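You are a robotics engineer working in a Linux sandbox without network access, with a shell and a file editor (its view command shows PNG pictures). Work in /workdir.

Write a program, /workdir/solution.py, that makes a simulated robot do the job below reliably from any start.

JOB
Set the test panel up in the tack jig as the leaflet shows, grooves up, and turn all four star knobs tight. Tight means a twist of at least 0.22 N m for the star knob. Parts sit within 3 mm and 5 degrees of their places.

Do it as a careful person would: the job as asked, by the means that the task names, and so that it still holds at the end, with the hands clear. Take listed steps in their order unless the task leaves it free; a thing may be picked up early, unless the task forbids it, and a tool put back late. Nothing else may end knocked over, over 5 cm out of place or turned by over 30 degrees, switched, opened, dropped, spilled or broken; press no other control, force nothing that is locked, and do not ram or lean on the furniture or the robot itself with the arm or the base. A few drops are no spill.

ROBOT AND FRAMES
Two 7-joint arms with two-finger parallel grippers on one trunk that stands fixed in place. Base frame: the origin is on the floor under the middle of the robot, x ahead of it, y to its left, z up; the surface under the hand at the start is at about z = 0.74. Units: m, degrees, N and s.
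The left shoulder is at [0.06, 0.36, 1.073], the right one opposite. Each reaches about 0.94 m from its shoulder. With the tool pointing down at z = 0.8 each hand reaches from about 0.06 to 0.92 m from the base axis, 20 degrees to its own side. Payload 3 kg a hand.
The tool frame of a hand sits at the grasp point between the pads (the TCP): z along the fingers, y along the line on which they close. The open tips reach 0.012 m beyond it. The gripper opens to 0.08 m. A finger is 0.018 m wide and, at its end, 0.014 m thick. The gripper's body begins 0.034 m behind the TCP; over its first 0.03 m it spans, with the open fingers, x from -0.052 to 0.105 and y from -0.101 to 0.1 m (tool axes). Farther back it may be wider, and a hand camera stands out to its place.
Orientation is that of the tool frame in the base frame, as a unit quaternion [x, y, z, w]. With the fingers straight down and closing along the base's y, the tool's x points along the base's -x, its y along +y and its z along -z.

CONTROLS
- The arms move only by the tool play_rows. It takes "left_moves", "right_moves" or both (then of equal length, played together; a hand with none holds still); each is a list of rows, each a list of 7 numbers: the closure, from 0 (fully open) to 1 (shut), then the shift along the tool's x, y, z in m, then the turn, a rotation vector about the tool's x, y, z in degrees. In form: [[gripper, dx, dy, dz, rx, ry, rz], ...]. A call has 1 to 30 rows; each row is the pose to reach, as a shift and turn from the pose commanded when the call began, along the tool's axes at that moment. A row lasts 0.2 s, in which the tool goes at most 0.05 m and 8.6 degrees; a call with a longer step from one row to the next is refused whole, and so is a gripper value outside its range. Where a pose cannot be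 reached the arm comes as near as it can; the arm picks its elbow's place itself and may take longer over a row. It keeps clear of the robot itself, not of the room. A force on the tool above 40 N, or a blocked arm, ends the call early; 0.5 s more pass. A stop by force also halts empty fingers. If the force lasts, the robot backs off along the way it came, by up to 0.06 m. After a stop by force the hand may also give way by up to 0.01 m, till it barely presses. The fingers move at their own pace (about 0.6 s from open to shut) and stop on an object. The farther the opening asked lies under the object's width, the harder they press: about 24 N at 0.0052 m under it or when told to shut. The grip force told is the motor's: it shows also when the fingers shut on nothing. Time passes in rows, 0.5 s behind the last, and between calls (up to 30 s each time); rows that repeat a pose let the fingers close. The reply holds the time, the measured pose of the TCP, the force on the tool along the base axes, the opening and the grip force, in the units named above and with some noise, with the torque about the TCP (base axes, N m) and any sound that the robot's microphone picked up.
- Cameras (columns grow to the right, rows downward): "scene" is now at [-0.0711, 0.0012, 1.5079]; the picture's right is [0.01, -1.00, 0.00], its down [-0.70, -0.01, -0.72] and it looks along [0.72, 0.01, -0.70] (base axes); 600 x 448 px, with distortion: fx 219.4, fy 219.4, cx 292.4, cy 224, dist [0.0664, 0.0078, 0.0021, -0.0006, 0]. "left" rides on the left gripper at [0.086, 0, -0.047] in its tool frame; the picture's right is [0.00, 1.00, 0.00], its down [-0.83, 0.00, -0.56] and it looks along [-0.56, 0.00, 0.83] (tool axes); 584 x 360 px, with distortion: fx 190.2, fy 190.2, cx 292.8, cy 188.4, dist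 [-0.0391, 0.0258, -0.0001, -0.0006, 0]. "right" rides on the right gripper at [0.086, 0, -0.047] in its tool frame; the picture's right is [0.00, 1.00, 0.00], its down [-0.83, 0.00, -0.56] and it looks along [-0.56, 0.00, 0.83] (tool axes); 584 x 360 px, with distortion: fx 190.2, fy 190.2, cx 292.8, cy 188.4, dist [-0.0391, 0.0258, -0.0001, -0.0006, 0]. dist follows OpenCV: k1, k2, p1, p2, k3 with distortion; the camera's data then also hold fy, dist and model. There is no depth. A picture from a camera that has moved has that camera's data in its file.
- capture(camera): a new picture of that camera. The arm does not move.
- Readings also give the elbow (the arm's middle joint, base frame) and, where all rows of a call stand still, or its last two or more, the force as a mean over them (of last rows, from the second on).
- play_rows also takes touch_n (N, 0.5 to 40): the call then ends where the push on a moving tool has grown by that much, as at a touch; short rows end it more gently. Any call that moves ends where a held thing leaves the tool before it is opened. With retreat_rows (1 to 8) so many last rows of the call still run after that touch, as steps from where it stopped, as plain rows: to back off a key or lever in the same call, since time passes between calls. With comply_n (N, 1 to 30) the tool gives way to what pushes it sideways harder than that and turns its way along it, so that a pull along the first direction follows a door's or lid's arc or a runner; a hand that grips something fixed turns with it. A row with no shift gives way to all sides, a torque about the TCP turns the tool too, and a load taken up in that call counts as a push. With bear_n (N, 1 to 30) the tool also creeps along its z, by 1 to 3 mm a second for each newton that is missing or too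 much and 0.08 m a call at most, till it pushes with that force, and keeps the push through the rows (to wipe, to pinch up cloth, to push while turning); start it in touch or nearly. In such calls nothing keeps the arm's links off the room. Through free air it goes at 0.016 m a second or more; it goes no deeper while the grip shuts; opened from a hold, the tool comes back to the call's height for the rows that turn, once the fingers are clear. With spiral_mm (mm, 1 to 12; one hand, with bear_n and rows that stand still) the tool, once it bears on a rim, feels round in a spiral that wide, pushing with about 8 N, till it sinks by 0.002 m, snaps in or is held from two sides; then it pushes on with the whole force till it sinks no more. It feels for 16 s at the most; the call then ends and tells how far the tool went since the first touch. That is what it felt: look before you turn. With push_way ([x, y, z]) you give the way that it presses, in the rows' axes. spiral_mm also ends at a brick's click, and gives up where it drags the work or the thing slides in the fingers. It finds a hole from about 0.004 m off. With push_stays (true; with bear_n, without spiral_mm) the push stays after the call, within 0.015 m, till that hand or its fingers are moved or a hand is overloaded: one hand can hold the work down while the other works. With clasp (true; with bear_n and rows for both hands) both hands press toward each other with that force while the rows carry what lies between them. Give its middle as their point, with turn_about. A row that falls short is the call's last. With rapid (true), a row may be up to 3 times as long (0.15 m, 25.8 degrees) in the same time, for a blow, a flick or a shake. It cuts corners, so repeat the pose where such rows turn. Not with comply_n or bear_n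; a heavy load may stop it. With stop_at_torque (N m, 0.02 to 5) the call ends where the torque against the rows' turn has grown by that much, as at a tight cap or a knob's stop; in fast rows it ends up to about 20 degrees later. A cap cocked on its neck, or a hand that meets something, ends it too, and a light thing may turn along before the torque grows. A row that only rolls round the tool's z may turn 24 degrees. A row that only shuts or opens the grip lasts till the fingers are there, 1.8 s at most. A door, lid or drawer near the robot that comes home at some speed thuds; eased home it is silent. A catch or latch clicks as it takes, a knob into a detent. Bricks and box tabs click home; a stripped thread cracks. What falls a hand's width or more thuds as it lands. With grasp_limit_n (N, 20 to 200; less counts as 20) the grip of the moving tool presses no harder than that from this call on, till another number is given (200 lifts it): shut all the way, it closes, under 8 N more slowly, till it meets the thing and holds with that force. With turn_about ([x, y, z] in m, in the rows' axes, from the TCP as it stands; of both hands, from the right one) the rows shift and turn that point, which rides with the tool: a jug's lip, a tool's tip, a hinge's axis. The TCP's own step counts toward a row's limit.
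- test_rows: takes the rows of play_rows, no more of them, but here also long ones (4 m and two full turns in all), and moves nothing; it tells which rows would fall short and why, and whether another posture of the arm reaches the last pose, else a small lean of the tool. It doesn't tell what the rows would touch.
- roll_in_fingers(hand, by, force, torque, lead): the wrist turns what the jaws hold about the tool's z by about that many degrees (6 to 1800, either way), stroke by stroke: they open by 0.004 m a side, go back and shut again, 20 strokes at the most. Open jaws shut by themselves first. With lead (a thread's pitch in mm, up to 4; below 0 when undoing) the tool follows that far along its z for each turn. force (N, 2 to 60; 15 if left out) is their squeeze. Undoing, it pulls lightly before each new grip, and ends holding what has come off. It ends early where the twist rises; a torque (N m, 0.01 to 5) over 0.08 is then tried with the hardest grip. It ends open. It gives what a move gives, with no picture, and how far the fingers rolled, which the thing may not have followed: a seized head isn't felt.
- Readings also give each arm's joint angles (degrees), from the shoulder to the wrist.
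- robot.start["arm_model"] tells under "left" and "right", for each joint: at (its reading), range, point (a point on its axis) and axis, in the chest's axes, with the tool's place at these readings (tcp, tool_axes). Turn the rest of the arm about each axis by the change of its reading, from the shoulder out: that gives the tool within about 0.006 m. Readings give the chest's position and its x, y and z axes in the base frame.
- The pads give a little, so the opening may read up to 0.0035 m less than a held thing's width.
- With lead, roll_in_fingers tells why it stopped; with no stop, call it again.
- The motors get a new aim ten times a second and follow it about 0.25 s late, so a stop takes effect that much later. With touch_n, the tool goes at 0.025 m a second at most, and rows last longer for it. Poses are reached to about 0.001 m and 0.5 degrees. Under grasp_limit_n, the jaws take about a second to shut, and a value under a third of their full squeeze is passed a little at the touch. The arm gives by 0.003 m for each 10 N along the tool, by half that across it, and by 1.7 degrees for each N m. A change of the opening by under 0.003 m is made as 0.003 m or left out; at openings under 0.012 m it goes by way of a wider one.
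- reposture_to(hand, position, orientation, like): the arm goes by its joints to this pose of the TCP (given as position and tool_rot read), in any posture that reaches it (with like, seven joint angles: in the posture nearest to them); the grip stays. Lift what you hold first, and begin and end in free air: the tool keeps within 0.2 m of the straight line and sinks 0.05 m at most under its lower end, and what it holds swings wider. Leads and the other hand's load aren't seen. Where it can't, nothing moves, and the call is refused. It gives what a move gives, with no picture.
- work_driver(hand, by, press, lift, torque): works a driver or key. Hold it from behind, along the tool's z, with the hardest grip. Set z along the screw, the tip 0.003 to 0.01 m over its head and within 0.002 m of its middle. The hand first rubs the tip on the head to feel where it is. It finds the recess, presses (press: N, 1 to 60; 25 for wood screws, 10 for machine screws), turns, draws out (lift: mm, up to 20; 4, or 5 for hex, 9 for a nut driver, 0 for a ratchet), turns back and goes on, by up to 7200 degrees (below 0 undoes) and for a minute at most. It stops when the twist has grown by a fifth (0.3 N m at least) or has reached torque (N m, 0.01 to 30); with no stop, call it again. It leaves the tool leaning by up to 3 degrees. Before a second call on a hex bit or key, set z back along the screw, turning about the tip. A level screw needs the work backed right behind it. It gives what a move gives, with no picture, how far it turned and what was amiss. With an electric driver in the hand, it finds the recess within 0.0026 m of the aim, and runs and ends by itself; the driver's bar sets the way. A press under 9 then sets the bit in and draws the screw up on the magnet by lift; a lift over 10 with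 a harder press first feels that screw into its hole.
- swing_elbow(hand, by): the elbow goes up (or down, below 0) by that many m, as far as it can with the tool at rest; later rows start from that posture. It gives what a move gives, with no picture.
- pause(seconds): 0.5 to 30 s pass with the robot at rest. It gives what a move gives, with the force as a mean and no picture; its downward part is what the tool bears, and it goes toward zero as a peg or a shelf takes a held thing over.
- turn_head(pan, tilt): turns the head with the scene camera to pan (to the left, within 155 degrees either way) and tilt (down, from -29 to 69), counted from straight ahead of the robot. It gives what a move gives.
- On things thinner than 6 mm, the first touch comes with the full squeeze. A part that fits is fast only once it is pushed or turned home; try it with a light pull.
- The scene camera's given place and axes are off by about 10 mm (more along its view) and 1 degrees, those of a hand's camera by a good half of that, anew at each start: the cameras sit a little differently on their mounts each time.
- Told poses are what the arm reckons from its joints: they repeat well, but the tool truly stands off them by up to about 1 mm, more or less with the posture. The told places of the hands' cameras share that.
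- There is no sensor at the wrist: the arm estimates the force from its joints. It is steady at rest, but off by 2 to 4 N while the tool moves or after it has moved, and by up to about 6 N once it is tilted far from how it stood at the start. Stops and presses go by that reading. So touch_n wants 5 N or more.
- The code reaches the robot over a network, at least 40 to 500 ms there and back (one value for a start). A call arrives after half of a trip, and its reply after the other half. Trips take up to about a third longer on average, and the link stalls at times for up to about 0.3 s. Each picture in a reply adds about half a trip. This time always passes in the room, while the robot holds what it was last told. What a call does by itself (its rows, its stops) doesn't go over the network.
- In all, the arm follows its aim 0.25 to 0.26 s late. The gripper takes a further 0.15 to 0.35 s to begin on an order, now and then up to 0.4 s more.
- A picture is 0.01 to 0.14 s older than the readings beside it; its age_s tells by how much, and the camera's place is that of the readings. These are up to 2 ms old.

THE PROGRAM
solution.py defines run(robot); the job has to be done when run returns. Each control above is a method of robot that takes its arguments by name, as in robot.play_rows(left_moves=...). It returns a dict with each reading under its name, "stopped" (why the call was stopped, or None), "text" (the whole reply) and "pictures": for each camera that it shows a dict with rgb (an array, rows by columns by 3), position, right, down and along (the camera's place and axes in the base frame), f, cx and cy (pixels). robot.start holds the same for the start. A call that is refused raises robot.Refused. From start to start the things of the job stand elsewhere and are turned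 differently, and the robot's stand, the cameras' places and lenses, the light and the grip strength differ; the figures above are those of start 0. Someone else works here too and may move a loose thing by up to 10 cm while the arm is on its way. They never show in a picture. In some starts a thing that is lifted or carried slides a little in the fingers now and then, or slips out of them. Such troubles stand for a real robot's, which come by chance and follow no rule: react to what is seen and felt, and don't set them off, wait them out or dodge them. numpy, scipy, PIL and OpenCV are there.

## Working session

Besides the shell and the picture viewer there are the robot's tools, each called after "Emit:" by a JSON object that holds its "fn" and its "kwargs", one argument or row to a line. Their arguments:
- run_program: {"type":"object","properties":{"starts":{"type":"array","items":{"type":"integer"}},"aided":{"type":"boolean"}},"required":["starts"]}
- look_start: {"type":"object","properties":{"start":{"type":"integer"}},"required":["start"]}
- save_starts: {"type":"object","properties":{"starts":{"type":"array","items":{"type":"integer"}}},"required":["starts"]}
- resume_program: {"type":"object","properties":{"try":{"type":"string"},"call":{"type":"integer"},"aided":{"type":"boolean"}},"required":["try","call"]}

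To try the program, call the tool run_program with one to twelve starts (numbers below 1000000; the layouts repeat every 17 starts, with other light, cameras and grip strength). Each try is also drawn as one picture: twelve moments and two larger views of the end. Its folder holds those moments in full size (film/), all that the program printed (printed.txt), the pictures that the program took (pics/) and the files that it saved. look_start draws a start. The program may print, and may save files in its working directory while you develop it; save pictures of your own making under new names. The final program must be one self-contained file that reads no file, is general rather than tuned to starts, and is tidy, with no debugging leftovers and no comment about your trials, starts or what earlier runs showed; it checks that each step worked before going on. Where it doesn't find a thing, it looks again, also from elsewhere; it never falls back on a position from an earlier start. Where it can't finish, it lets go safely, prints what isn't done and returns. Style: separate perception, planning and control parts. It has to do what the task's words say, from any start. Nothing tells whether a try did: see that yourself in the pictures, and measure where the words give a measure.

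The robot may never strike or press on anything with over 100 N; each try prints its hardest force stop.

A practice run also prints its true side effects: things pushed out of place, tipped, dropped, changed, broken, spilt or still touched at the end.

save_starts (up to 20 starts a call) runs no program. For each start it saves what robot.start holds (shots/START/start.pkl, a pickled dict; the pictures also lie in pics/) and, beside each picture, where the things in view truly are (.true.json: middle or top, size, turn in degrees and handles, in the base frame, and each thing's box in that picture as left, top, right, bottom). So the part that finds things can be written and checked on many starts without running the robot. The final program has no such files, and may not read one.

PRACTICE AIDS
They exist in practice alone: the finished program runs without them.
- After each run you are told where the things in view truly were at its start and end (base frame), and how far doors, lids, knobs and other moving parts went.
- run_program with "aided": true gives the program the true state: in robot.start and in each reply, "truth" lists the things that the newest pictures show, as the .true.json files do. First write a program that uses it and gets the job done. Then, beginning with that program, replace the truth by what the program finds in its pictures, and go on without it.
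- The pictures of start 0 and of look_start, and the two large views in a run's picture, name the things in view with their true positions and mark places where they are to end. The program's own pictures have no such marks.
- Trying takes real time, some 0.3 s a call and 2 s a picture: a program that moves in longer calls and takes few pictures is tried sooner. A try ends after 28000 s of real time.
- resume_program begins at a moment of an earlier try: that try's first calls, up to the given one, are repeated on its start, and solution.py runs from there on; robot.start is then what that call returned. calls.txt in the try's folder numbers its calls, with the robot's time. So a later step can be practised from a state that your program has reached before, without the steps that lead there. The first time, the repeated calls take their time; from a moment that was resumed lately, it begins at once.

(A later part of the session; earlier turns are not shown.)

```bash
cd /workdir/dev; cat src/60_arm.py src/70_work.py
```

```text
# ======================================================================
# Control: one arm
# ======================================================================

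class Arm:
    """Plays tool paths, given as poses in the base frame, and keeps the latest readings."""

    def __init__(self, robot, side, reach):
        self.robot, self.side, self.reach = robot, side, reach
        self.read(robot.start)
        self.aim = self.pose
        self.closure = 1 - min(self.opening / MAX_OPENING, 1.0)
        self.camera = None

    def read(self, reply):
        self.reply = reply
        self.pose = reading_pose(reply, self.side)
        self.force = np.array(reply[self.side + "_force"], float)
        self.torque = np.array(reply[self.side + "_torque"], float)
        self.opening = float(reply[self.side + "_opening"])
        self.stopped = reply.get("stopped")

    def first_look(self, table_z):
        """A picture at rest, which also tells where the camera is said to sit and what the table top looks like."""
        picture = self.robot.capture(camera=self.side)["pictures"][self.side]
        self.camera = HandCamera(self.pose.inv() @ camera_pose(picture))
        view = View(picture, self.camera, self.opening)
        spots = np.stack(np.meshgrid(np.arange(0.58, 0.92, 0.01), np.arange(-0.5, 0.5, 0.01), [table_z]), -1).reshape(-1, 3)
        self.camera.table_tone = np.median(view.sample(view.project(spots[view.shows(spots)]), view.tone), axis=0)
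        return view

    def look(self):
        picture = self.robot.capture(camera=self.side)["pictures"][self.side]
        return View(picture, self.camera, self.opening)

    def play(self, poses, free=True, **options):
        """Go through the poses, one to a row; tells whether all rows ran."""
        poses = list(poses)
        while poses:
            count = 1
            while count < min(len(poses), 30) and self.aim.angle_to(poses[count]) < 150:
                count += 1
            back = self.aim.inv()
            steps = [back @ pose for pose in poses[:count]]
            rows = [[self.closure, *step.p.tolist(), *Rotation.from_matrix(step.R).as_rotvec(degrees=True).tolist()]
                    for step in steps]
            self.read(self.robot.play_rows(**{self.side + "_moves": rows}, **options))
            self.aim, poses = poses[count - 1], poses[count:]
            astray = np.linalg.norm(self.aim.p - self.pose.p) > (0.003 if free else 0.012)
            if self.stopped or astray or self.aim.angle_to(self.pose) > 4:
                self.aim = self.pose
                return False
            if free:
                self.aim = self.aim.toward(self.pose, 0.3)
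        return True

    def move(self, *goals, step=0.04, rest=1, **options):
        """Go to each goal in turn along straight lines, and rest at the last."""
        poses, start = [], self.aim
        for goal in goals:
            poses += self.reach.between(start, goal, step)
            start = goal
        return self.play(poses + [start] * rest, **options)

    def local(self, way):
        return (way @ self.aim.R).tolist()

    def set_opening(self, opening, **options):
        self.closure = float(np.clip(1 - opening / MAX_OPENING, 0, 1))
        return self.play([self.aim] * 2, **options)

    def roll(self, degrees, **options):
        """Turn what is between the fingers stroke by stroke; gives the degrees rolled, and ends with the fingers open."""
        self.read(self.robot.roll_in_fingers(hand=self.side, by=min(degrees, 1800), force=15, **options))
        self.aim, self.closure = self.pose, 1 - self.opening / MAX_OPENING
        return abs(self.reply["fingers rolled"])
# ======================================================================
# Control: the job
# ======================================================================

NOMINAL_TABLE_Z = 0.74
PITCH = 0.00125
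PROOF_TWIST = 0.45
PARTS = {BACKING: 2, TAB: 4, MIDDLE: 1, SILL: 2, PIN: 4, CLAMP: 2, KNOB: 4, RACK: 1}


class Setback(Exception):
    """A step didn't work out; the hand is empty and clear, and the step can be planned anew."""


class Fitter:
    def __init__(self, robot):
        self.robot = robot
        self.arms = {side: Arm(robot, side, Reach(robot.start, side)) for side in ("left", "right")}
        self.busy = set(self.arms)
        self.jig_for = {}
        self.bench = None

    def use(self, side):
        """The arm on this side, with the other one out of its way."""
        for other in self.busy - {side}:
            self.park(self.arms[other])
        self.busy.add(side)
        return self.arms[side]

    def park(self, arm):
        arm.closure = 0.0
        goal = hand_pose((0.42, arm.reach.sign * 0.56, NOMINAL_TABLE_Z + 0.24))
        self.travel(arm, goal) if self.bench else arm.move(goal)
        self.busy.discard(arm.side)

    def travel(self, arm, goal, load=None, rest=2):
        """Up, over whatever lies in the way, and down to the goal. `load` is (thing, its pose in the tool's frame)."""
        body = gripper_model(round(arm.opening, 2)).cloud[::3]
        if load:
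            body = np.vstack([body, load[1](load[0].kind.model.cloud[::2])])
        detours = self.bench.detours if load else ()
        return arm.move(*self.bench.obstacles(load and load[0]).route(arm.reach, arm.aim, goal, body, detours), goal, rest=rest)

    def picture_from(self, arm, pose):
        self.travel(arm, pose) if self.bench else arm.move(pose, rest=2)
        return arm.look()

    def get_bearings(self):
        """Find the jig, fit each hand's camera to it, and find the parts."""
        views = []
        for arm in self.arms.values():
            arm.move(hand_pose((0.62, arm.reach.sign * 0.27, NOMINAL_TABLE_Z + 0.28), 0, -15), rest=2)
            views.append(arm.first_look(NOMINAL_TABLE_Z))
        rough = find_jig(views, NOMINAL_TABLE_Z)
        for side in self.arms:
            arm = self.use(side)
            s = arm.reach.sign
            stands = (((-0.03, 0, 0.13), 0, 0), ((-0.07, 0, 0.125), 0, 20), ((-0.02, s * 0.03, 0.135), -90, 0), ((-0.04, s * 0.05, 0.14), -180, 0))
            close = [self.picture_from(arm, hand_pose(rough.p + offset, s * yaw, lean)) for offset, yaw, lean in stands]
            self.jig_for[side] = calibrate(close, rough)
            for x, y, yaw, lean in ((0.78, 0.36, -90, -5), (0.80, 0.30, 0, 0), (0.64, 0.30, 0, -15)):
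                views.append(self.picture_from(arm, hand_pose((x, s * y, rough.p[2] + 0.17), s * yaw, lean)))
        jig = self.jig_for["left"].toward(self.jig_for["right"], 0.5)
        top = TopView(views, (0.45, -0.62), (1.05, 0.62))
        self.bench = Bench({side: arm.reach for side, arm in self.arms.items()}, jig, top.table_outline(jig.p[2] - PLATE_THICKNESS))
        self.bench.loose = find_parts(top, self.bench.table_z, PARTS, [self.bench.jig])

    def sight(self, arm, thing, expected, tool):
        """Look at a loose part from just above and bring it and its neighbours up to date; a change is a setback."""
        bench, view = self.bench, self.picture_from(arm, tool)
        fits = [fit_upright(thing.kind, expected, [view], bench.bodies(thing), by_colour) for by_colour in (True, False)]
        seen = max(fits, key=lambda fit: fit.score)
        note(' sight',round(seen.score,2),D(expected.inv()@seen.pose),truth_near(thing.kind,seen.pose))
        strayed = [other for other in bench.loose if other is not thing and is_gone(other, view, bench.bodies(other))]
        if seen.score > 0.3:
            thing.pose = Pose(seen.pose.p, expected.R) if thing.kind is PIN else seen.pose
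        else:
            strayed.append(thing)
        for other in strayed:
            bench.loose.remove(other)
        for other in strayed:
            again = find_again(other, [view], bench.table_z, bench.things())
            bench.loose += [again] if again else []
        if strayed or np.linalg.norm(thing.pose(thing.kind.model.corners) - expected(thing.kind.model.corners), axis=1).max() > 0.004:
            raise Setback(f"the {(strayed or [thing])[0].kind.name} isn't where it was")

    def take(self, plan):
        """Grip the part and lift it. Gives its pose in the tool's frame."""
        arm, thing = self.use(plan.side), plan.thing
        arm.closure = 1 - plan.take.opening / MAX_OPENING
        self.sight(arm, thing, plan.take.part, plan.take.tool.raised(HOVER))
        tool = thing.pose @ plan.grip.tool
        arm.move(tool.raised(0.04), rest=0)
        if not arm.move(tool, step=0.01, rest=1, touch_n=12):
            arm.move(tool.raised(HOVER))
            raise Setback(f"the fingers met something beside the {thing.kind.name}")
        arm.set_opening(0.0)
        if not -0.005 < arm.opening - plan.grip.width < 0.003:
            arm.set_opening(plan.take.opening)
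            arm.move(tool.raised(HOVER))
            raise Setback(f"the grip missed the {thing.kind.name}")
        held, nominal = arm.pose.inv() @ thing.pose, plan.grip.tool.inv()
        arm.move(arm.aim.raised(0.02), step=0.01, rest=2)
        held = Pose((held.p[0], nominal.p[1], held.p[2]), nominal.R)
        view=arm.look(); seen,edges=fit_held(thing.kind,held,view,self.bench.bodies(thing))
        note(' lifted',D(seen@held.inv()),f'{edges.matched().mean():.2f}/{len(edges.index)}',truth_near(thing.kind,view.tool@held))
        return held

    def drag(self, plan):
        """Slide a long part over the table under the finger tips."""
        arm, thing = self.use(plan.side), plan.thing
        arm.closure = 1 - plan.press.width / MAX_OPENING
        self.sight(arm, thing, thing.pose, (thing.pose @ plan.press.tool).raised(0.05))
        tool = thing.pose @ plan.press.tool
        arm.move(tool.raised(0.008), rest=0)
        arm.move(tool.raised(-0.004), step=0.002, rest=0, touch_n=6, free=False)
        start = arm.aim
        way = [start] * 3
        for shift in plan.shifts:
            way += arm.reach.between(way[-1], start.shifted(shift), 0.01)
        arm.play(way + way[-1:], free=False, bear_n=18, push_way=arm.local(-UP))
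        arm.aim = arm.pose
        thing.pose = thing.pose.shifted((arm.pose.p - tool.p) * (1, 1, 0))
        arm.move(arm.aim.raised(0.05), step=0.02, rest=0)

    def lower(self, arm, tool, force=7):
        """Let the load down to the tool pose till it touches; gives how far above that pose it ended."""
        arm.move(tool.raised(-0.002), step=0.003, rest=0, touch_n=force, free=False)
        return arm.pose.p[2] - tool.p[2]

    def let_go(self, arm, opening):
        arm.aim = arm.pose
        arm.set_opening(opening)
        arm.move(arm.aim.raised(0.06), step=0.02, rest=2)

    def set_down(self, plan, held):
        """Put the part that is held on the table, or in a spare hole."""
        arm, thing = self.arms[plan.side], plan.thing
        tool = plan.leave.part @ held.inv()
        self.travel(arm, tool.raised(0.022 if thing.kind is PIN else 0.01), (thing, held))
        self.mind_load(arm, plan)
        if self.lower(arm, tool) > 0.003:
            self.feel_in(arm)
        thing.pose = Pose((*(arm.pose @ held).p[:2], plan.leave.part.p[2]), plan.leave.part.R)
        self.let_go(arm, plan.leave.opening)

    def feel_in(self, arm):
        arm.play([arm.aim] * 3, free=False, bear_n=8, spiral_mm=3, push_way=arm.local(-UP))
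        arm.aim = arm.pose

    def insert(self, plan, held, slot):
        """Bring the part that is held into its slot, and keep hold of it."""
        arm, thing, bench = self.arms[plan.side], plan.thing, self.bench
        place = bench.jig.pose.inv() @ plan.leave.part
        early = place.p[2] - slot.place.p[2]
        depth = slot.entry - early
        aside = slot.place.R @ (0.0015, 0, 0) if slot.kind is SILL else np.zeros(3)
        over = self.jig_for[arm.side] @ place.shifted(aside) @ held.inv()
        if slot.kind is PIN:
            over = over.shifted(bench.jig.pose.R @ (np.sign(place.p[0]) * 0.004, 0, 0))
        self.travel(arm, over.raised(depth + (0.046 if slot.kind is PIN else 0.006)), (thing, held))
        if slot.kind is PIN:
            arm.move(arm.aim.raised(-0.04), step=0.01, rest=2)
        self.mind_load(arm, plan)
        view = arm.look()
        others = bench.bodies(thing)
        seen, edges = fit_held(thing.kind, held, view, others)
        jig, _ = fit_jig(self.jig_for[arm.side], view, others[1:] + [(thing.kind.model, view.tool @ held)])
        note(' vision',D(seen@held.inv()),f'{edges.matched().mean():.2f}/{len(edges.index)}','jig',D(self.jig_for[arm.side].inv()@jig),truth_near(thing.kind,view.tool@held),'open',arm.opening)
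        if thing.kind.is_long:
            held = seen.shifted((0,0,held.p[2]-seen.p[2]))
        tool = jig @ place @ held.inv()
        for dx, dy in ((0, 0), (0, 1.3), (0, -1.3), (1.3, 0), (-1.3, 0), (0, 2.6), (0, -2.6)):
            spot = tool.shifted(jig.R @ (aside + mm(dx, dy, 0)))
            arm.move(spot.raised(depth + 0.003), step=0.005)
            short = self.lower(arm, spot)
            note('  lower',dx,dy,M(arm.pose.p-tool.p),arm.force)
            if 0.002 < short < depth - 0.003:
                short = self.lower(arm, spot, 15)
                note('  firm',M(arm.pose.p-tool.p),arm.force)
            if short > 0.0025 and slot.kind in (BACKING, TAB, PIN, CLAMP) and early < 0.001:
                self.feel_in(arm)
                short = arm.pose.p[2] - tool.p[2]
                note('  spiral',M(arm.pose.p-tool.p),arm.force,(arm.stopped or '')[28:60])
            if short < max(0.0025,depth/3):
                break
            arm.move(arm.pose.raised(0.003), rest=0)
        else:
            note('  ALL BLOCKED')
        if slot.kind is SILL:
            final = tool.shifted(jig.R @ mm(0, dy, 0))
            arm.move(arm.aim.raised(0.0015), final.raised(0.001), step=0.001, rest=1, free=False)
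            self.lower(arm, final)
            note('  slide',M(arm.pose.p-tool.p),arm.force)

    def mind_load(self, arm, plan):
        if arm.opening < plan.grip.width - 0.008:
            note('LOST',plan.thing.kind.name,M(arm.pose.p),arm.stopped)
            arm.set_opening(0.06)
            self.travel(arm, arm.aim.raised(0.08))
            arm.look(); snapshot(self,'lost'); note('truth',[(t['centre'],t['tilt'],t['foot_top_z']) for t in TRUTH[0] if t['name']==plan.thing.kind.name])
            raise Exception('lost')

    def spin(self, arm, degrees):
        """Screw the knob between the fingers down by so many degrees; tells whether it came up tight before that."""
        start, rolled = arm.pose, 0.0
        for _ in range(6):
            rolled += arm.roll(degrees - rolled, torque=0.35, lead=PITCH / MM)
            note('  roll',round(rolled),arm.stopped,M(arm.pose.p-start.p))
            tight = bool(arm.stopped) and "torque asked" in arm.stopped
            arm.move(Pose(start.p - UP * PITCH * rolled / 360, arm.aim.R))
            if tight or degrees - rolled < 20:
                break
        return tight

    def is_fast(self, arm):
        """Whether the part between the fingers stays where it is under a light pull."""
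        arm.set_opening(0.0)
        start = arm.aim
        arm.move(start.raised(0.006), step=0.002, rest=1, touch_n=10, free=False)
        rise = arm.pose.p[2] - start.p[2]
        note('  pull',M(rise),arm.force,arm.opening)
        arm.move(start, step=0.002, rest=1, free=False)
        return rise < 0.004

    def twist(self, arm, axis):
        """Shut the fingers on the knob, turn it a little further about its stud and give the twist that it bears."""
        idle = arm.torque[2]
        arm.set_opening(0.0)
        for _ in range(10):
            arm.play([arm.aim.turned(UP, -1.5, axis)] * 2, free=False)
            note('   twist',round(arm.torque[2]-idle,2),arm.opening)
            if arm.torque[2] - idle > PROOF_TWIST:
                break
        return arm.torque[2] - idle

    def tighten(self, slot):
        """Turn a knob that is on its stud till it is tight; tells whether it had been tight already."""
        bench = self.bench
        side, stand = bench.knob_stand(slot)
        arm = self.use(side)
        tool = self.jig_for[side] @ bench.jig.pose.inv() @ stand.tool
        axis = self.jig_for[side](slot.place.p)
        arm.closure = 1 - stand.opening / MAX_OPENING
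        view = self.picture_from(arm, tool.raised(0.04))
        knob = best_fit((KNOB,), self.jig_for[side] @ slot.place, [view], bench.bodies(bench.fitted[slot]))
        tool = tool.turned(UP, wrap(knob.pose.yaw - stand.part.yaw, 60), axis)
        note('tighten',slot.name,side,round(knob.score,2),truth_near(KNOB,knob.pose))
        arm.move(tool, step=0.01, rest=2)
        for turns in range(5):
            twist = self.twist(arm, axis)
            arm.aim = arm.pose
            arm.set_opening(stand.opening)
            if twist > PROOF_TWIST:
                break
            self.spin(arm, 1080)
            arm.closure = 1 - stand.opening / MAX_OPENING
            arm.move(Pose(tool.p, arm.aim.R).raised(0.04), step=0.02, rest=0)
            view = self.picture_from(arm, tool.raised(0.04))
            knob = best_fit((KNOB,), self.jig_for[side] @ slot.place, [view], bench.bodies(bench.fitted[slot]))
            tool = tool.turned(UP, wrap(knob.pose.yaw - stand.part.yaw, 60), axis)
            note(' again',round(knob.score,2),truth_near(KNOB,knob.pose))
            arm.move(tool, step=0.01, rest=2)
        arm.move(arm.aim.raised(0.05), step=0.02, rest=0)
        return turns == 0

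    def fill(self, slot, open_slots):
        bench = self.bench
        for _ in range(12):
          try:
            things = [thing for thing in bench.loose if thing.kind is slot.kind]
            plans = bench.transfers(things, bench.slot_options(slot))
            if plans:
                plan = plans[0]
                note(slot.kind.name,slot.name,plan.side,round(plan.cost,1),M(plan.grip.tool.p),'lean',round(np.degrees(np.arcsin(plan.grip.tool.R[2,0]))))
                self.insert(plan, self.take(plan), slot)
                arm = self.arms[plan.side]
                if slot.kind is KNOB:
                    self.spin(arm, 1800)
                    self.is_fast(arm)
                self.let_go(arm, plan.leave.opening)
                bench.loose.remove(plan.thing)
                seen=fit_upright(slot.kind,self.jig_for[arm.side]@slot.place,[arm.look()],bench.bodies(),False)
                bench.fitted[slot] = Thing(slot.kind, bench.jig.pose @ slot.place)
                note(' end',round(seen.score,2),truth_near(slot.kind,Pose.flat(.755,.05,.76) @ slot.place))
                return
            relay = bench.relay(things, slot)
            if relay:
                note('relay',slot.kind.name,relay.side,M(relay.leave.part.p))
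                self.set_down(relay, self.take(relay))
                continue
            drag = bench.drag(things) if slot.kind.is_long else None
            if not drag:
                break
            note('drag',slot.kind.name,M(drag.thing.pose.p),M(drag.shifts),'lean',round(np.degrees(np.arcsin(drag.press.tool.R[2,0]))))
            self.drag(drag)
          except Setback as e:
            note('setback',e)
        raise Setback(f"found no way to fit the {slot.name} {slot.kind.name}")
```

```bash
cd /workdir/dev; cat src/30_edges.py src/40_finding.py
```

```text
# ======================================================================
# Perception: pictures and edge fitting
# ======================================================================

class HandCamera:
    """A hand's camera: where it is said to sit on the tool, and where it is found to sit."""

    def __init__(self, told):
        self.told = told
        self.error = np.zeros(6)
        self.table_tone = None

    @property
    def mount(self):
        return self.told @ Pose.twist(self.error)


def ramp(values, low, high):
    return np.clip((values - low) / (high - low), 0, 1)


def camera_pose(picture):
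    u, _, vt = np.linalg.svd(np.array([picture["right"], picture["down"], picture["along"]], float).T)
    return Pose(picture["position"], u @ vt)


class View:
    """One picture with its camera; hand pictures also know the tool's pose and opening."""

    def __init__(self, picture, camera=None, opening=0.08):
        self.lens = Lens(picture)
        self.told = camera_pose(picture)
        self.camera = camera
        self.opening = opening
        self.rgb = np.asarray(picture["rgb"])[..., :3]
        self.smooth = cv2.GaussianBlur(self.rgb.astype(np.float32), (0, 0), 0.6)
        self.tool = self.told @ camera.told.inv() if camera else None
        self.blockers = [(gripper_model(round(opening, 3), False), self.tool)] if camera else []

    @property
    def pose(self):
        return self.told @ Pose.twist(self.camera.error) if self.camera else self.told

    def project(self, points, pose=None):
        pose = pose or self.pose
        return self.lens.project((points - pose.p) @ pose.R)

    def ground(self, pixels, z):
        """The points at height z that these pixels show."""
        pose = self.pose
        ways = self.lens.rays(pixels) @ pose.R.T
        return pose.p + ways * ((z - pose.p[2]) / np.minimum(ways[:, 2:], -1e-3))

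    def frames(self, points, margin=3):
        """Which points fall inside the picture."""
        pose = self.pose
        q = (points - pose.p) @ pose.R
        uv = self.lens.project(q)
        h, w = self.rgb.shape[:2]
        return ((q[..., 2] > 0.02) & (uv[..., 0] > margin) & (uv[..., 0] < w - 1 - margin)
                & (uv[..., 1] > margin) & (uv[..., 1] < h - 1 - margin))

    def shows(self, points, others=(), grow=0.002):
        """Which points are in the picture and behind neither the gripper nor the other (model, pose) pairs."""
        seen = self.frames(points)
        eye = self.pose.p
        for (model, pose), margin in [(b, grow) for b in self.blockers] + [(o, 0.0) for o in others]:
            index = np.flatnonzero(seen)
            seen[index[model.hides(pose, eye, points[index], margin)]] = False
        return seen

    @cached_property
    def tone(self):
        """Per pixel: log(red / green), log(blue / green) and log(green)."""
        logs = np.log(cv2.GaussianBlur(self.rgb.astype(np.float32), (0, 0), 0.9) + 4)
        return np.dstack([logs[..., 0] - logs[..., 1], logs[..., 2] - logs[..., 1], logs[..., 1]])

    @cached_property
    def colours(self):
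        """How much each pixel looks like each material, judged against the table top in the same picture."""
        table = self.camera.table_tone
        for _ in range(2):
            like = self.tone[(np.abs(self.tone - table) < (0.06, 0.08, 0.9)).all(-1)]
            if len(like) > 3000:
                table = np.median(like, axis=0)
        red, blue, light = np.moveaxis(self.tone - table.astype(np.float32), -1, 0)
        neutral = ramp(blue, 0.10, 0.24) * ramp(blue, 0.58, 0.44)
        return {"metal": neutral * ramp(light, -1.4, -0.9),
                "black": np.maximum(neutral * ramp(light, 0.5, 0.0), ramp(light, -0.8, -1.1) * ramp(red, 0.2, 0.1)),
                "dark": neutral * ramp(light, -0.15, -0.40),
                "blue": ramp(blue, 0.40, 0.60),
                "copper": ramp(red, 0.07, 0.20),
                "yellow": ramp(blue, -0.25, -0.55) * ramp(red, 0.25, 0.12),
                "brass": ramp(blue, -0.05, -0.25),
                "table": ramp(np.abs(blue), 0.20, 0.10) * ramp(np.abs(red), 0.14, 0.07) * ramp(light, -1.0, -0.7)}

    @cached_property
    def clear(self):
        """A mask of the pixels that the gripper leaves free."""
        h, w = self.rgb.shape[:2]
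        pixels = np.stack(np.meshgrid(np.arange(0, w, 2), np.arange(0, h, 2)), -1)
        free = self.shows(self.pose(unit(self.lens.rays(pixels)) * 0.3), grow=0.001).reshape(pixels.shape[:2])
        return cv2.resize(cv2.erode(free.astype(np.float32), np.ones((3, 3)), borderValue=0), (w, h))

    def sample(self, pixels, image=None):
        image = self.smooth if image is None else image
        shape = pixels.shape[:-1]
        flat = pixels.reshape(-1, 2).astype(np.float32)
        padded = np.zeros((-(-len(flat) // 256) * 256 + 256, 2), np.float32)
        padded[:len(flat)] = flat
        values = cv2.remap(image, padded.reshape(-1, 256, 2), None, cv2.INTER_LINEAR, borderMode=cv2.BORDER_REPLICATE)
        return values.reshape(-1, *image.shape[2:])[:len(flat)].reshape(*shape, *image.shape[2:])


class EdgeSet:
    """The visible edge points of a posed model in one view, and the picture edges found next to them."""

    STEP = 0.5

    def __init__(self, view, model, pose, others=(), choose=None, rim_only=False):
        self.view, self.model = view, model
        points = pose(model.points)
        to_eye = unit(view.pose.p - points)
        facing_upper = ((model.upper @ pose.R.T) * to_eye).sum(1)
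        facing_lower = ((model.lower @ pose.R.T) * to_eye).sum(1)
        outline = facing_upper * facing_lower < 0
        usable = outline | (model.sharp & (np.maximum(facing_upper, facing_lower) > 0))
        if choose is not None:
            usable &= choose(model, facing_upper, facing_lower)
        index = np.flatnonzero(usable)
        index = index[view.shows(points[index], [(model, pose), *others])]
        pixels = view.project(points[index])
        along = view.project(points[index] + 0.001 * model.tangents[index] @ pose.R.T) - pixels
        long_enough = np.linalg.norm(along, axis=1) > 0.15
        self.index, self.pixels, self.along = index[long_enough], pixels[long_enough], unit(along[long_enough])
        self.local = model.points[self.index]
        self.normal = self.along[:, ::-1] * (1, -1)
        front = np.where((facing_upper > 0)[:, None], model.upper, model.lower)[self.index]
        back = np.where((facing_upper > 0)[:, None], model.lower, model.upper)[self.index]
        outward = unit(back - front * (back * front).sum(1, keepdims=True)) @ pose.R.T
        away = view.project(points[self.index] + 0.001 * outward) - self.pixels
        self.normal *= np.where((away * self.normal).sum(1) < 0, -1, 1)[:, None]
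        if rim_only and len(self.index):
            beside = view.pose(unit(view.lens.rays(self.pixels + 2 * self.normal)) * 2.0)
            rim = ~model.hides(pose, view.pose.p, beside) | (model.tags[self.index] == "hole")
            self.index, self.pixels, self.along, self.normal, self.local = (
                values[rim] for values in (self.index, self.pixels, self.along, self.normal, self.local))

    def profiles(self, reach, image=None):
        """Picture values across each edge point, from inside the face outward."""
        offsets = np.arange(-reach - 1, reach + 1.01, self.STEP)
        spots = (self.pixels[:, None, None] + offsets[None, :, None, None] * self.normal[:, None, None]
                 + np.array([-1.0, 0.0, 1.0])[None, None, :, None] * self.along[:, None, None])
        return offsets, self.view.sample(spots, image).mean(2)

    def search(self, reach, polarity=None, floor=3.0):
        """Find the edge near each point. Polarity is +1 for a face brighter than its outside, -1 for darker."""
        offsets, values = self.profiles(reach)
        change = values[:, 2:] - values[:, :-2]
        grey = change.mean(2)
        strength = np.sqrt(grey ** 2 + 4 * ((change - grey[..., None]) ** 2).mean(2))
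        if polarity is not None:
            sign = polarity[self.index][:, None]
            strength = np.where(sign == 0, strength, np.maximum(-sign * grey, 0))
        return self._take_peaks(offsets[1:-1], strength, reach, floor)

    def search_colour(self, reach, colour):
        """Find, near each point, where this colour ends."""
        offsets, values = self.profiles(reach + 1, self.view.colours[colour])
        return self._take_peaks(offsets[3:-3], np.maximum(values[:, :-6] - values[:, 6:], 0), reach, 0.15)

    def _take_peaks(self, offsets, strength, reach, floor):
        inner = strength[:, 1:-1]
        peak = (inner >= strength[:, :-2]) & (inner > strength[:, 2:])
        merit = np.where(peak, np.sqrt(inner), 0) * np.exp(-0.5 * (offsets[1:-1] / (0.7 * reach)) ** 2)
        best = merit.argmax(1) + 1
        rows = np.arange(len(best))
        a, b, c = strength[rows, best - 1], strength[rows, best], strength[rows, best + 1]
        fraction = np.clip(0.5 * (a - c) / np.minimum(a - 2 * b + c, -1e-6), -0.5, 0.5)
        self.offset = offsets[best] + fraction * self.STEP
        self.found = self.pixels + self.offset[:, None] * self.normal
        self.weight = np.where(merit.max(1, initial=0) > 0, np.clip((b - floor) / (3 * floor), 0, 1), 0)
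        return self

    def misfit(self, pose, camera=None):
        """Pixels from the model's edges at this pose to the edges that were found."""
        return ((self.view.project(pose(self.local), camera) - self.found) * self.normal).sum(1)

    def matched(self, within=1.0):
        return (np.abs(self.offset) < within) & (self.weight > 0.1)


def robust_fit(misfit, weight, start, spread, scale, rounds=3):
    """Gauss-Newton with Cauchy weights; the parameters are drawn toward zero with the given spreads."""
    x = np.array(start, float)
    for _ in range(rounds):
        r = misfit(x)
        J = np.column_stack([(misfit(x + step) - r) / 1e-5 for step in np.eye(len(x)) * 1e-5])
        w = weight / (1 + (r / scale) ** 2) / max(scale, 1.0) ** 2
        prior = 1 / np.asarray(spread, float) ** 2
        information = J.T @ (J * w[:, None]) + np.diag(prior)
        x -= np.linalg.solve(information, J.T @ (w * r) + prior * x)
    return x, information
# ======================================================================
# Perception: finding the jig and the parts
# ======================================================================

@dataclass(eq=False)
class Thing:
    kind: Kind
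    pose: Pose
    score: float = 0.0

    @property
    def body(self):
        return self.kind.model, self.pose

    @property
    def centre(self):
        return self.pose(self.kind.middle)


class TopView:
    """Several pictures laid over each other as one map of a level plane."""

    CELL = 0.0025

    def __init__(self, views, low, high):
        self.views = views
        xs, ys = (np.arange(low[k], high[k], self.CELL) for k in (0, 1))
        self.cells = np.stack(np.meshgrid(xs, ys, indexing="ij"), -1)

    def layer(self, colour, z):
        """The share of this colour in each cell at height z; near and steep views count most, unseen cells are 0.4."""
        points = np.dstack([self.cells, np.full(self.cells.shape[:2], z)]).astype(np.float32)
        total, weight = 0.4e-4, 1e-4
        for view in self.views:
            way = view.pose.p - points
            fineness = ramp(way[..., 2] / np.linalg.norm(way, axis=-1) ** 3, 1.5, 40)
            share, clear = np.moveaxis(view.sample(view.project(points), np.dstack([view.colours[colour], view.clear])), -1, 0)
            total, weight = total + fineness * clear * share, weight + fineness * clear
        return (total / weight).astype(np.float32)

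    def table_outline(self, z):
        """The convex outline of the table top."""
        mask = cv2.morphologyEx((self.layer("table", z) > 0.6).astype(np.uint8), cv2.MORPH_OPEN, np.ones((7, 7)))
        _, labels, stats, _ = cv2.connectedComponentsWithStats(mask)
        large = np.isin(labels, 1 + np.flatnonzero(stats[1:, 4] > 0.2 * stats[1:, 4].max()))
        return cv2.convexHull(self.cells[large].astype(np.float32))

    def within(self, pose, half):
        return (np.abs((self.cells - pose.p[:2]) @ pose.R[:2, :2]) < half).all(-1)

    def rectangles(self, colour, z, half, yaws, count, taken=(), least=0.3):
        """The best level poses for a rectangle of this colour and half size, clear of the taken things."""
        share = self.layer(colour, z)
        for thing in taken:
            share[self.within(thing.pose, thing.kind.half + 0.002)] = 0
        reach = int((np.hypot(*half) + 0.012) / self.CELL)
        grid = np.stack(np.meshgrid(*[np.arange(-reach, reach + 1) * self.CELL] * 2, indexing="ij"), -1)
        best, best_yaw = np.full(share.shape, -1.0), np.zeros(share.shape)
        for yaw in yaws:
            beyond = (np.abs(grid @ turn(UP, yaw)[:2, :2]) - half).max(-1)
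            inside, ring = ramp(beyond, 0.001, -0.001), ramp(np.abs(beyond - 0.006), 0.005, 0.003)
            score = cv2.filter2D(share, -1, (inside / inside.sum() - ring / ring.sum()).astype(np.float32))
            best_yaw[score > best] = yaw
            best = np.maximum(best, score)
        found = []
        while len(found) < count and best.max() > least:
            cell = np.unravel_index(best.argmax(), best.shape)
            found.append(Pose.flat(*self.cells[cell], z, best_yaw[cell]))
            best[self.within(found[-1], np.array(half) * 1.4 + 0.004)] = -1
        return found


def nudged(pose, v):
    """The pose shifted by v[0:3] and turned about the vertical by v[3] radians."""
    return Pose(pose.p + v[:3], turn(UP, np.degrees(v[3])) @ pose.R)


def jig_edges(model, facing_upper, facing_lower):
    fittings = np.isin(model.tags, ("frame", "rail", "hole"))
    return (model.upper[:, 2] > 0.99) & (fittings | ((model.tags == "plate") & (facing_lower < 0)))


JIG_POLARITY = np.where(JIG.model.tags == "plate", 0, 1)


def find_jig(views, table_z):
    """The rough pose of the jig: the dark rectangle of its plate."""
    z = table_z + PLATE_THICKNESS
    top = TopView(views, (0.35, -0.5), (1.1, 0.5))
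    found = top.rectangles(JIG.colour, z, (0.110, 0.140), np.arange(-45, 46, 3), 1, least=0.35)
    return found[0] if found else None


def calibrate(views, jig):
    """Fit the jig's pose and the camera's mounting error to pictures from several sides; None if they don't agree."""
    camera, x = views[0].camera, np.zeros(10)
    for reach in (12, 12, 9, 7, 5, 4, 3, 2, 2):
        sets = [EdgeSet(view, JIG.model, nudged(jig, x), choose=jig_edges).search(reach, JIG_POLARITY) for view in views]

        def misfit(v):
            return np.concatenate([e.misfit(nudged(jig, v), e.view.told @ Pose.twist(v[4:])) for e in sets])

        spread = [0.05, 0.05, 0.01, 0.2] + [0.01] * 3 + [0.02] * 3
        x, _ = robust_fit(misfit, np.concatenate([e.weight for e in sets]), x, spread, max(reach / 4, 0.5))
        camera.error = x[4:]
    return nudged(jig, x) if np.concatenate([e.matched() for e in sets]).mean() > 0.8 else None


def top_edges(model, facing_upper, facing_lower):
    return model.upper[:, 2] > 0.6


def telling_edges(kind, pose, view, others):
    """Bright metal mirrors the table in its sides, so only its top shows well; other parts show by their outline."""
    if kind.colour == "metal":
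        return EdgeSet(view, kind.model, pose, others, top_edges)
    return EdgeSet(view, kind.model, pose, others, rim_only=True)


def fit_upright(kind, pose, views, others=(), by_colour=True):
    """Slide and turn an upright part till its edges meet those in the pictures, at first perhaps by its colour."""
    x = np.zeros(4)
    views = [v for v in views if v.frames(pose(kind.model.corners)).mean() > 0.3]
    for reach in ((9, 5, 3, 2) if by_colour else (6, 4, 3, 2)) if views else ():
        sets = [telling_edges(kind, nudged(pose, x), view, others) for view in views]
        sets = [e.search_colour(reach, kind.colour) if by_colour and reach > 3 else e.search(reach) for e in sets]
        x, _ = robust_fit(lambda v: np.concatenate([e.misfit(nudged(pose, v)) for e in sets]),
                          np.concatenate([e.weight for e in sets]), x, (0.01, 0.01, 1e-5, 0.2), max(reach / 4, 0.5), 2)
    pose = nudged(pose, x)
    return Thing(kind, pose, likeness(kind, pose, views, others))


def top_points(kind, pose):
    points, normals = kind.model.skin
    return pose(points[(normals @ pose.R.T)[:, 2] > 0.8])


def likeness(kind, pose, views, others=()):
    """From 0 to 1: how well the pictures show this part at this pose, by its colour and its edges."""
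    tops = top_points(kind, pose)
    fills, edges = [], []
    for view in views:
        seen = view.shows(tops, [(kind.model, pose), *others])
        if seen.mean() > 0.25:
            fills.append(view.sample(view.project(tops[seen]), view.colours[kind.colour]))
            e = telling_edges(kind, pose, view, others).search(2.5, floor=3.0)
            edges.append(e.weight * np.exp(-0.5 * (e.offset / 0.9) ** 2))
    if not edges or not len(np.concatenate(edges)):
        return 0.0
    return float(ramp(np.concatenate(fills).mean(), 0.2, 0.8) * np.concatenate(edges).mean())


def is_gone(thing, view, others):
    """Whether the picture plainly shows bare table where the thing should be."""
    tops = top_points(thing.kind, thing.pose)
    seen = view.shows(tops, [thing.body, *others]) & (np.linalg.norm(tops - view.pose.p, axis=1) < 0.35)
    return seen.mean() > 0.5 and view.sample(view.project(tops[seen]), view.colours["table"]).mean() > 0.45


def guesses(kind, top, table_z, count, taken):
    """Rough poses at which the map shows something like this part's top."""
    half, height, foot = kind.half, kind.height, table_z
    yaws = np.arange(0, 180, 3 if kind.is_long else 15)
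    if kind in (MIDDLE, SILL):
        half, height = (0.024, 0.080), 0.027
    elif kind is KNOB:
        half, yaws = (0.015, 0.015), (0,)
    elif kind is PIN:
        half, yaws, foot = (0.009, 0.009), (0,), table_z + RACK_FLOOR
    return [pose.raised(-height) for pose in top.rectangles(kind.colour, foot + height, half, yaws, count, taken, 0.2)]


def best_fit(kinds, guess, views, others):
    """The likeliest part near a rough pose, among these kinds and the turns that look alike from afar."""
    fits = []
    for kind in kinds:
        plank = kind in (MIDDLE, SILL)
        for angle, step in itertools.product({SILL: (0, 180), TAB: (0, 90), KNOB: (0, 20, 40)}.get(kind, (0,)),
                                             (-0.006, 0, 0.006) if plank else (0,)):
            fits.append(fit_upright(kind, guess @ Pose.flat(step, 0, 0, angle), views, others, by_colour=not plank))
    return max(fits, key=lambda thing: thing.score)


def overlap(a, b):
    return (a.kind.model.distance(a.pose.inv()(b.pose(b.kind.model.cloud))) < -0.003).any()


def stands_alone(thing, views, known):
    """From 0 to 1: whether there is table top round the part, and its looks aren't just those of a known thing."""
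    (a, b), steps = thing.kind.half + 0.010, np.linspace(-1, 1, 12)
    ring = thing.pose([point for t in steps for s in SIGNS for point in ((s * a, t * b, 0), (t * a, s * b, 0))])
    tops = top_points(thing.kind, thing.pose)[::3]
    grey = [other.body for other in known if other.kind.colour in ("metal", "black", "dark")]
    around, fresh = [], []
    for view in views:
        spots = ring[view.shows(ring, [thing.body, *(other.body for other in known)])]
        around += list(view.sample(view.project(spots), view.colours["table"] + view.colours["yellow"]))
        behind = view.ground(view.project(tops), thing.pose.p[2])
        if view.shows(tops).mean() > 0.5:
            fresh.append(view.shows(behind, grey).mean())
    return float(ramp(np.mean(around or [1]), 0.3, 0.6) * ramp(max(fresh, default=0), 0.2, 0.6))


def find_parts(top, table_z, wanted, known=(), least=0.35):
    """Upright parts on the table: up to wanted[kind] of each kind, apart from the known things."""
    found = []
    for group in ((CLAMP, BACKING), (MIDDLE, SILL), (KNOB, TAB, PIN), (RACK,)):
        taken, fits = [*known, *found], []
        others = [thing.body for thing in taken]
        for kinds in [group] if SILL in group else [(kind,) for kind in group]:
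            count = sum(wanted.get(kind, 0) for kind in kinds)
            apart = [thing for thing in taken if {thing.kind, kinds[0]} != {PIN, RACK}]
            for guess in guesses(kinds[0], top, table_z, count + 5, apart) if count else ():
                near = sorted(top.views, key=lambda view: np.linalg.norm(view.pose.p - guess.p))[:4]
                if stands_alone(Thing(kinds[0], guess), near, apart) > 0.2:
                    fits.append(best_fit(kinds, guess, near, others))
                    fits[-1].score *= stands_alone(fits[-1], near, apart)
        for thing in sorted(fits, key=lambda thing: -thing.score):
            room = sum(other.kind is thing.kind for other in found) < wanted.get(thing.kind, 0)
            clash = any(overlap(other, thing) for other in (*known, *found) if {thing.kind, other.kind} != {PIN, RACK})
            if room and thing.score > least and not clash:
                found.append(thing)
    return found


def find_again(thing, views, table_z, known, radius=0.13):
    """A part that is no longer quite where it was: the nearest one of its kind that isn't known yet, or None."""
    size = radius + thing.kind.half.max()
    found = find_parts(TopView(views, thing.pose.p - size, thing.pose.p + size), table_z, {thing.kind: 1}, known)
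    return found[0] if found else None


def fit_jig(jig, view, others):
    """The jig's pose as this one picture shows it, which takes out the arm's own error at this place."""
    x = np.zeros(4)
    for reach in (5, 3, 2):
        edges = EdgeSet(view, JIG.model, nudged(jig, x), others, jig_edges).search(reach, JIG_POLARITY)
        x, _ = robust_fit(lambda v: edges.misfit(nudged(jig, v)), 0.3 * edges.weight, x,
                          (0.001, 0.001, 0.0003, 0.01), max(reach / 4, 0.5), 2)
    return nudged(jig, x), edges


def fit_held(kind, held, view, others):
    """Shift a part between the pads till its edges meet those in the picture; the pose is in the tool's frame."""
    x = np.zeros(3)
    for reach in (5, 4, 3, 2):
        edges = EdgeSet(view, kind.model, view.tool @ held.shifted(x), others).search(reach)
        x, _ = robust_fit(lambda v: edges.misfit(view.tool @ held.shifted(v)), 0.3 * edges.weight, x,
                          (0.003, 0.0005, 0.001), max(reach / 4, 0.5), 2)
    return held.shifted(x)
```

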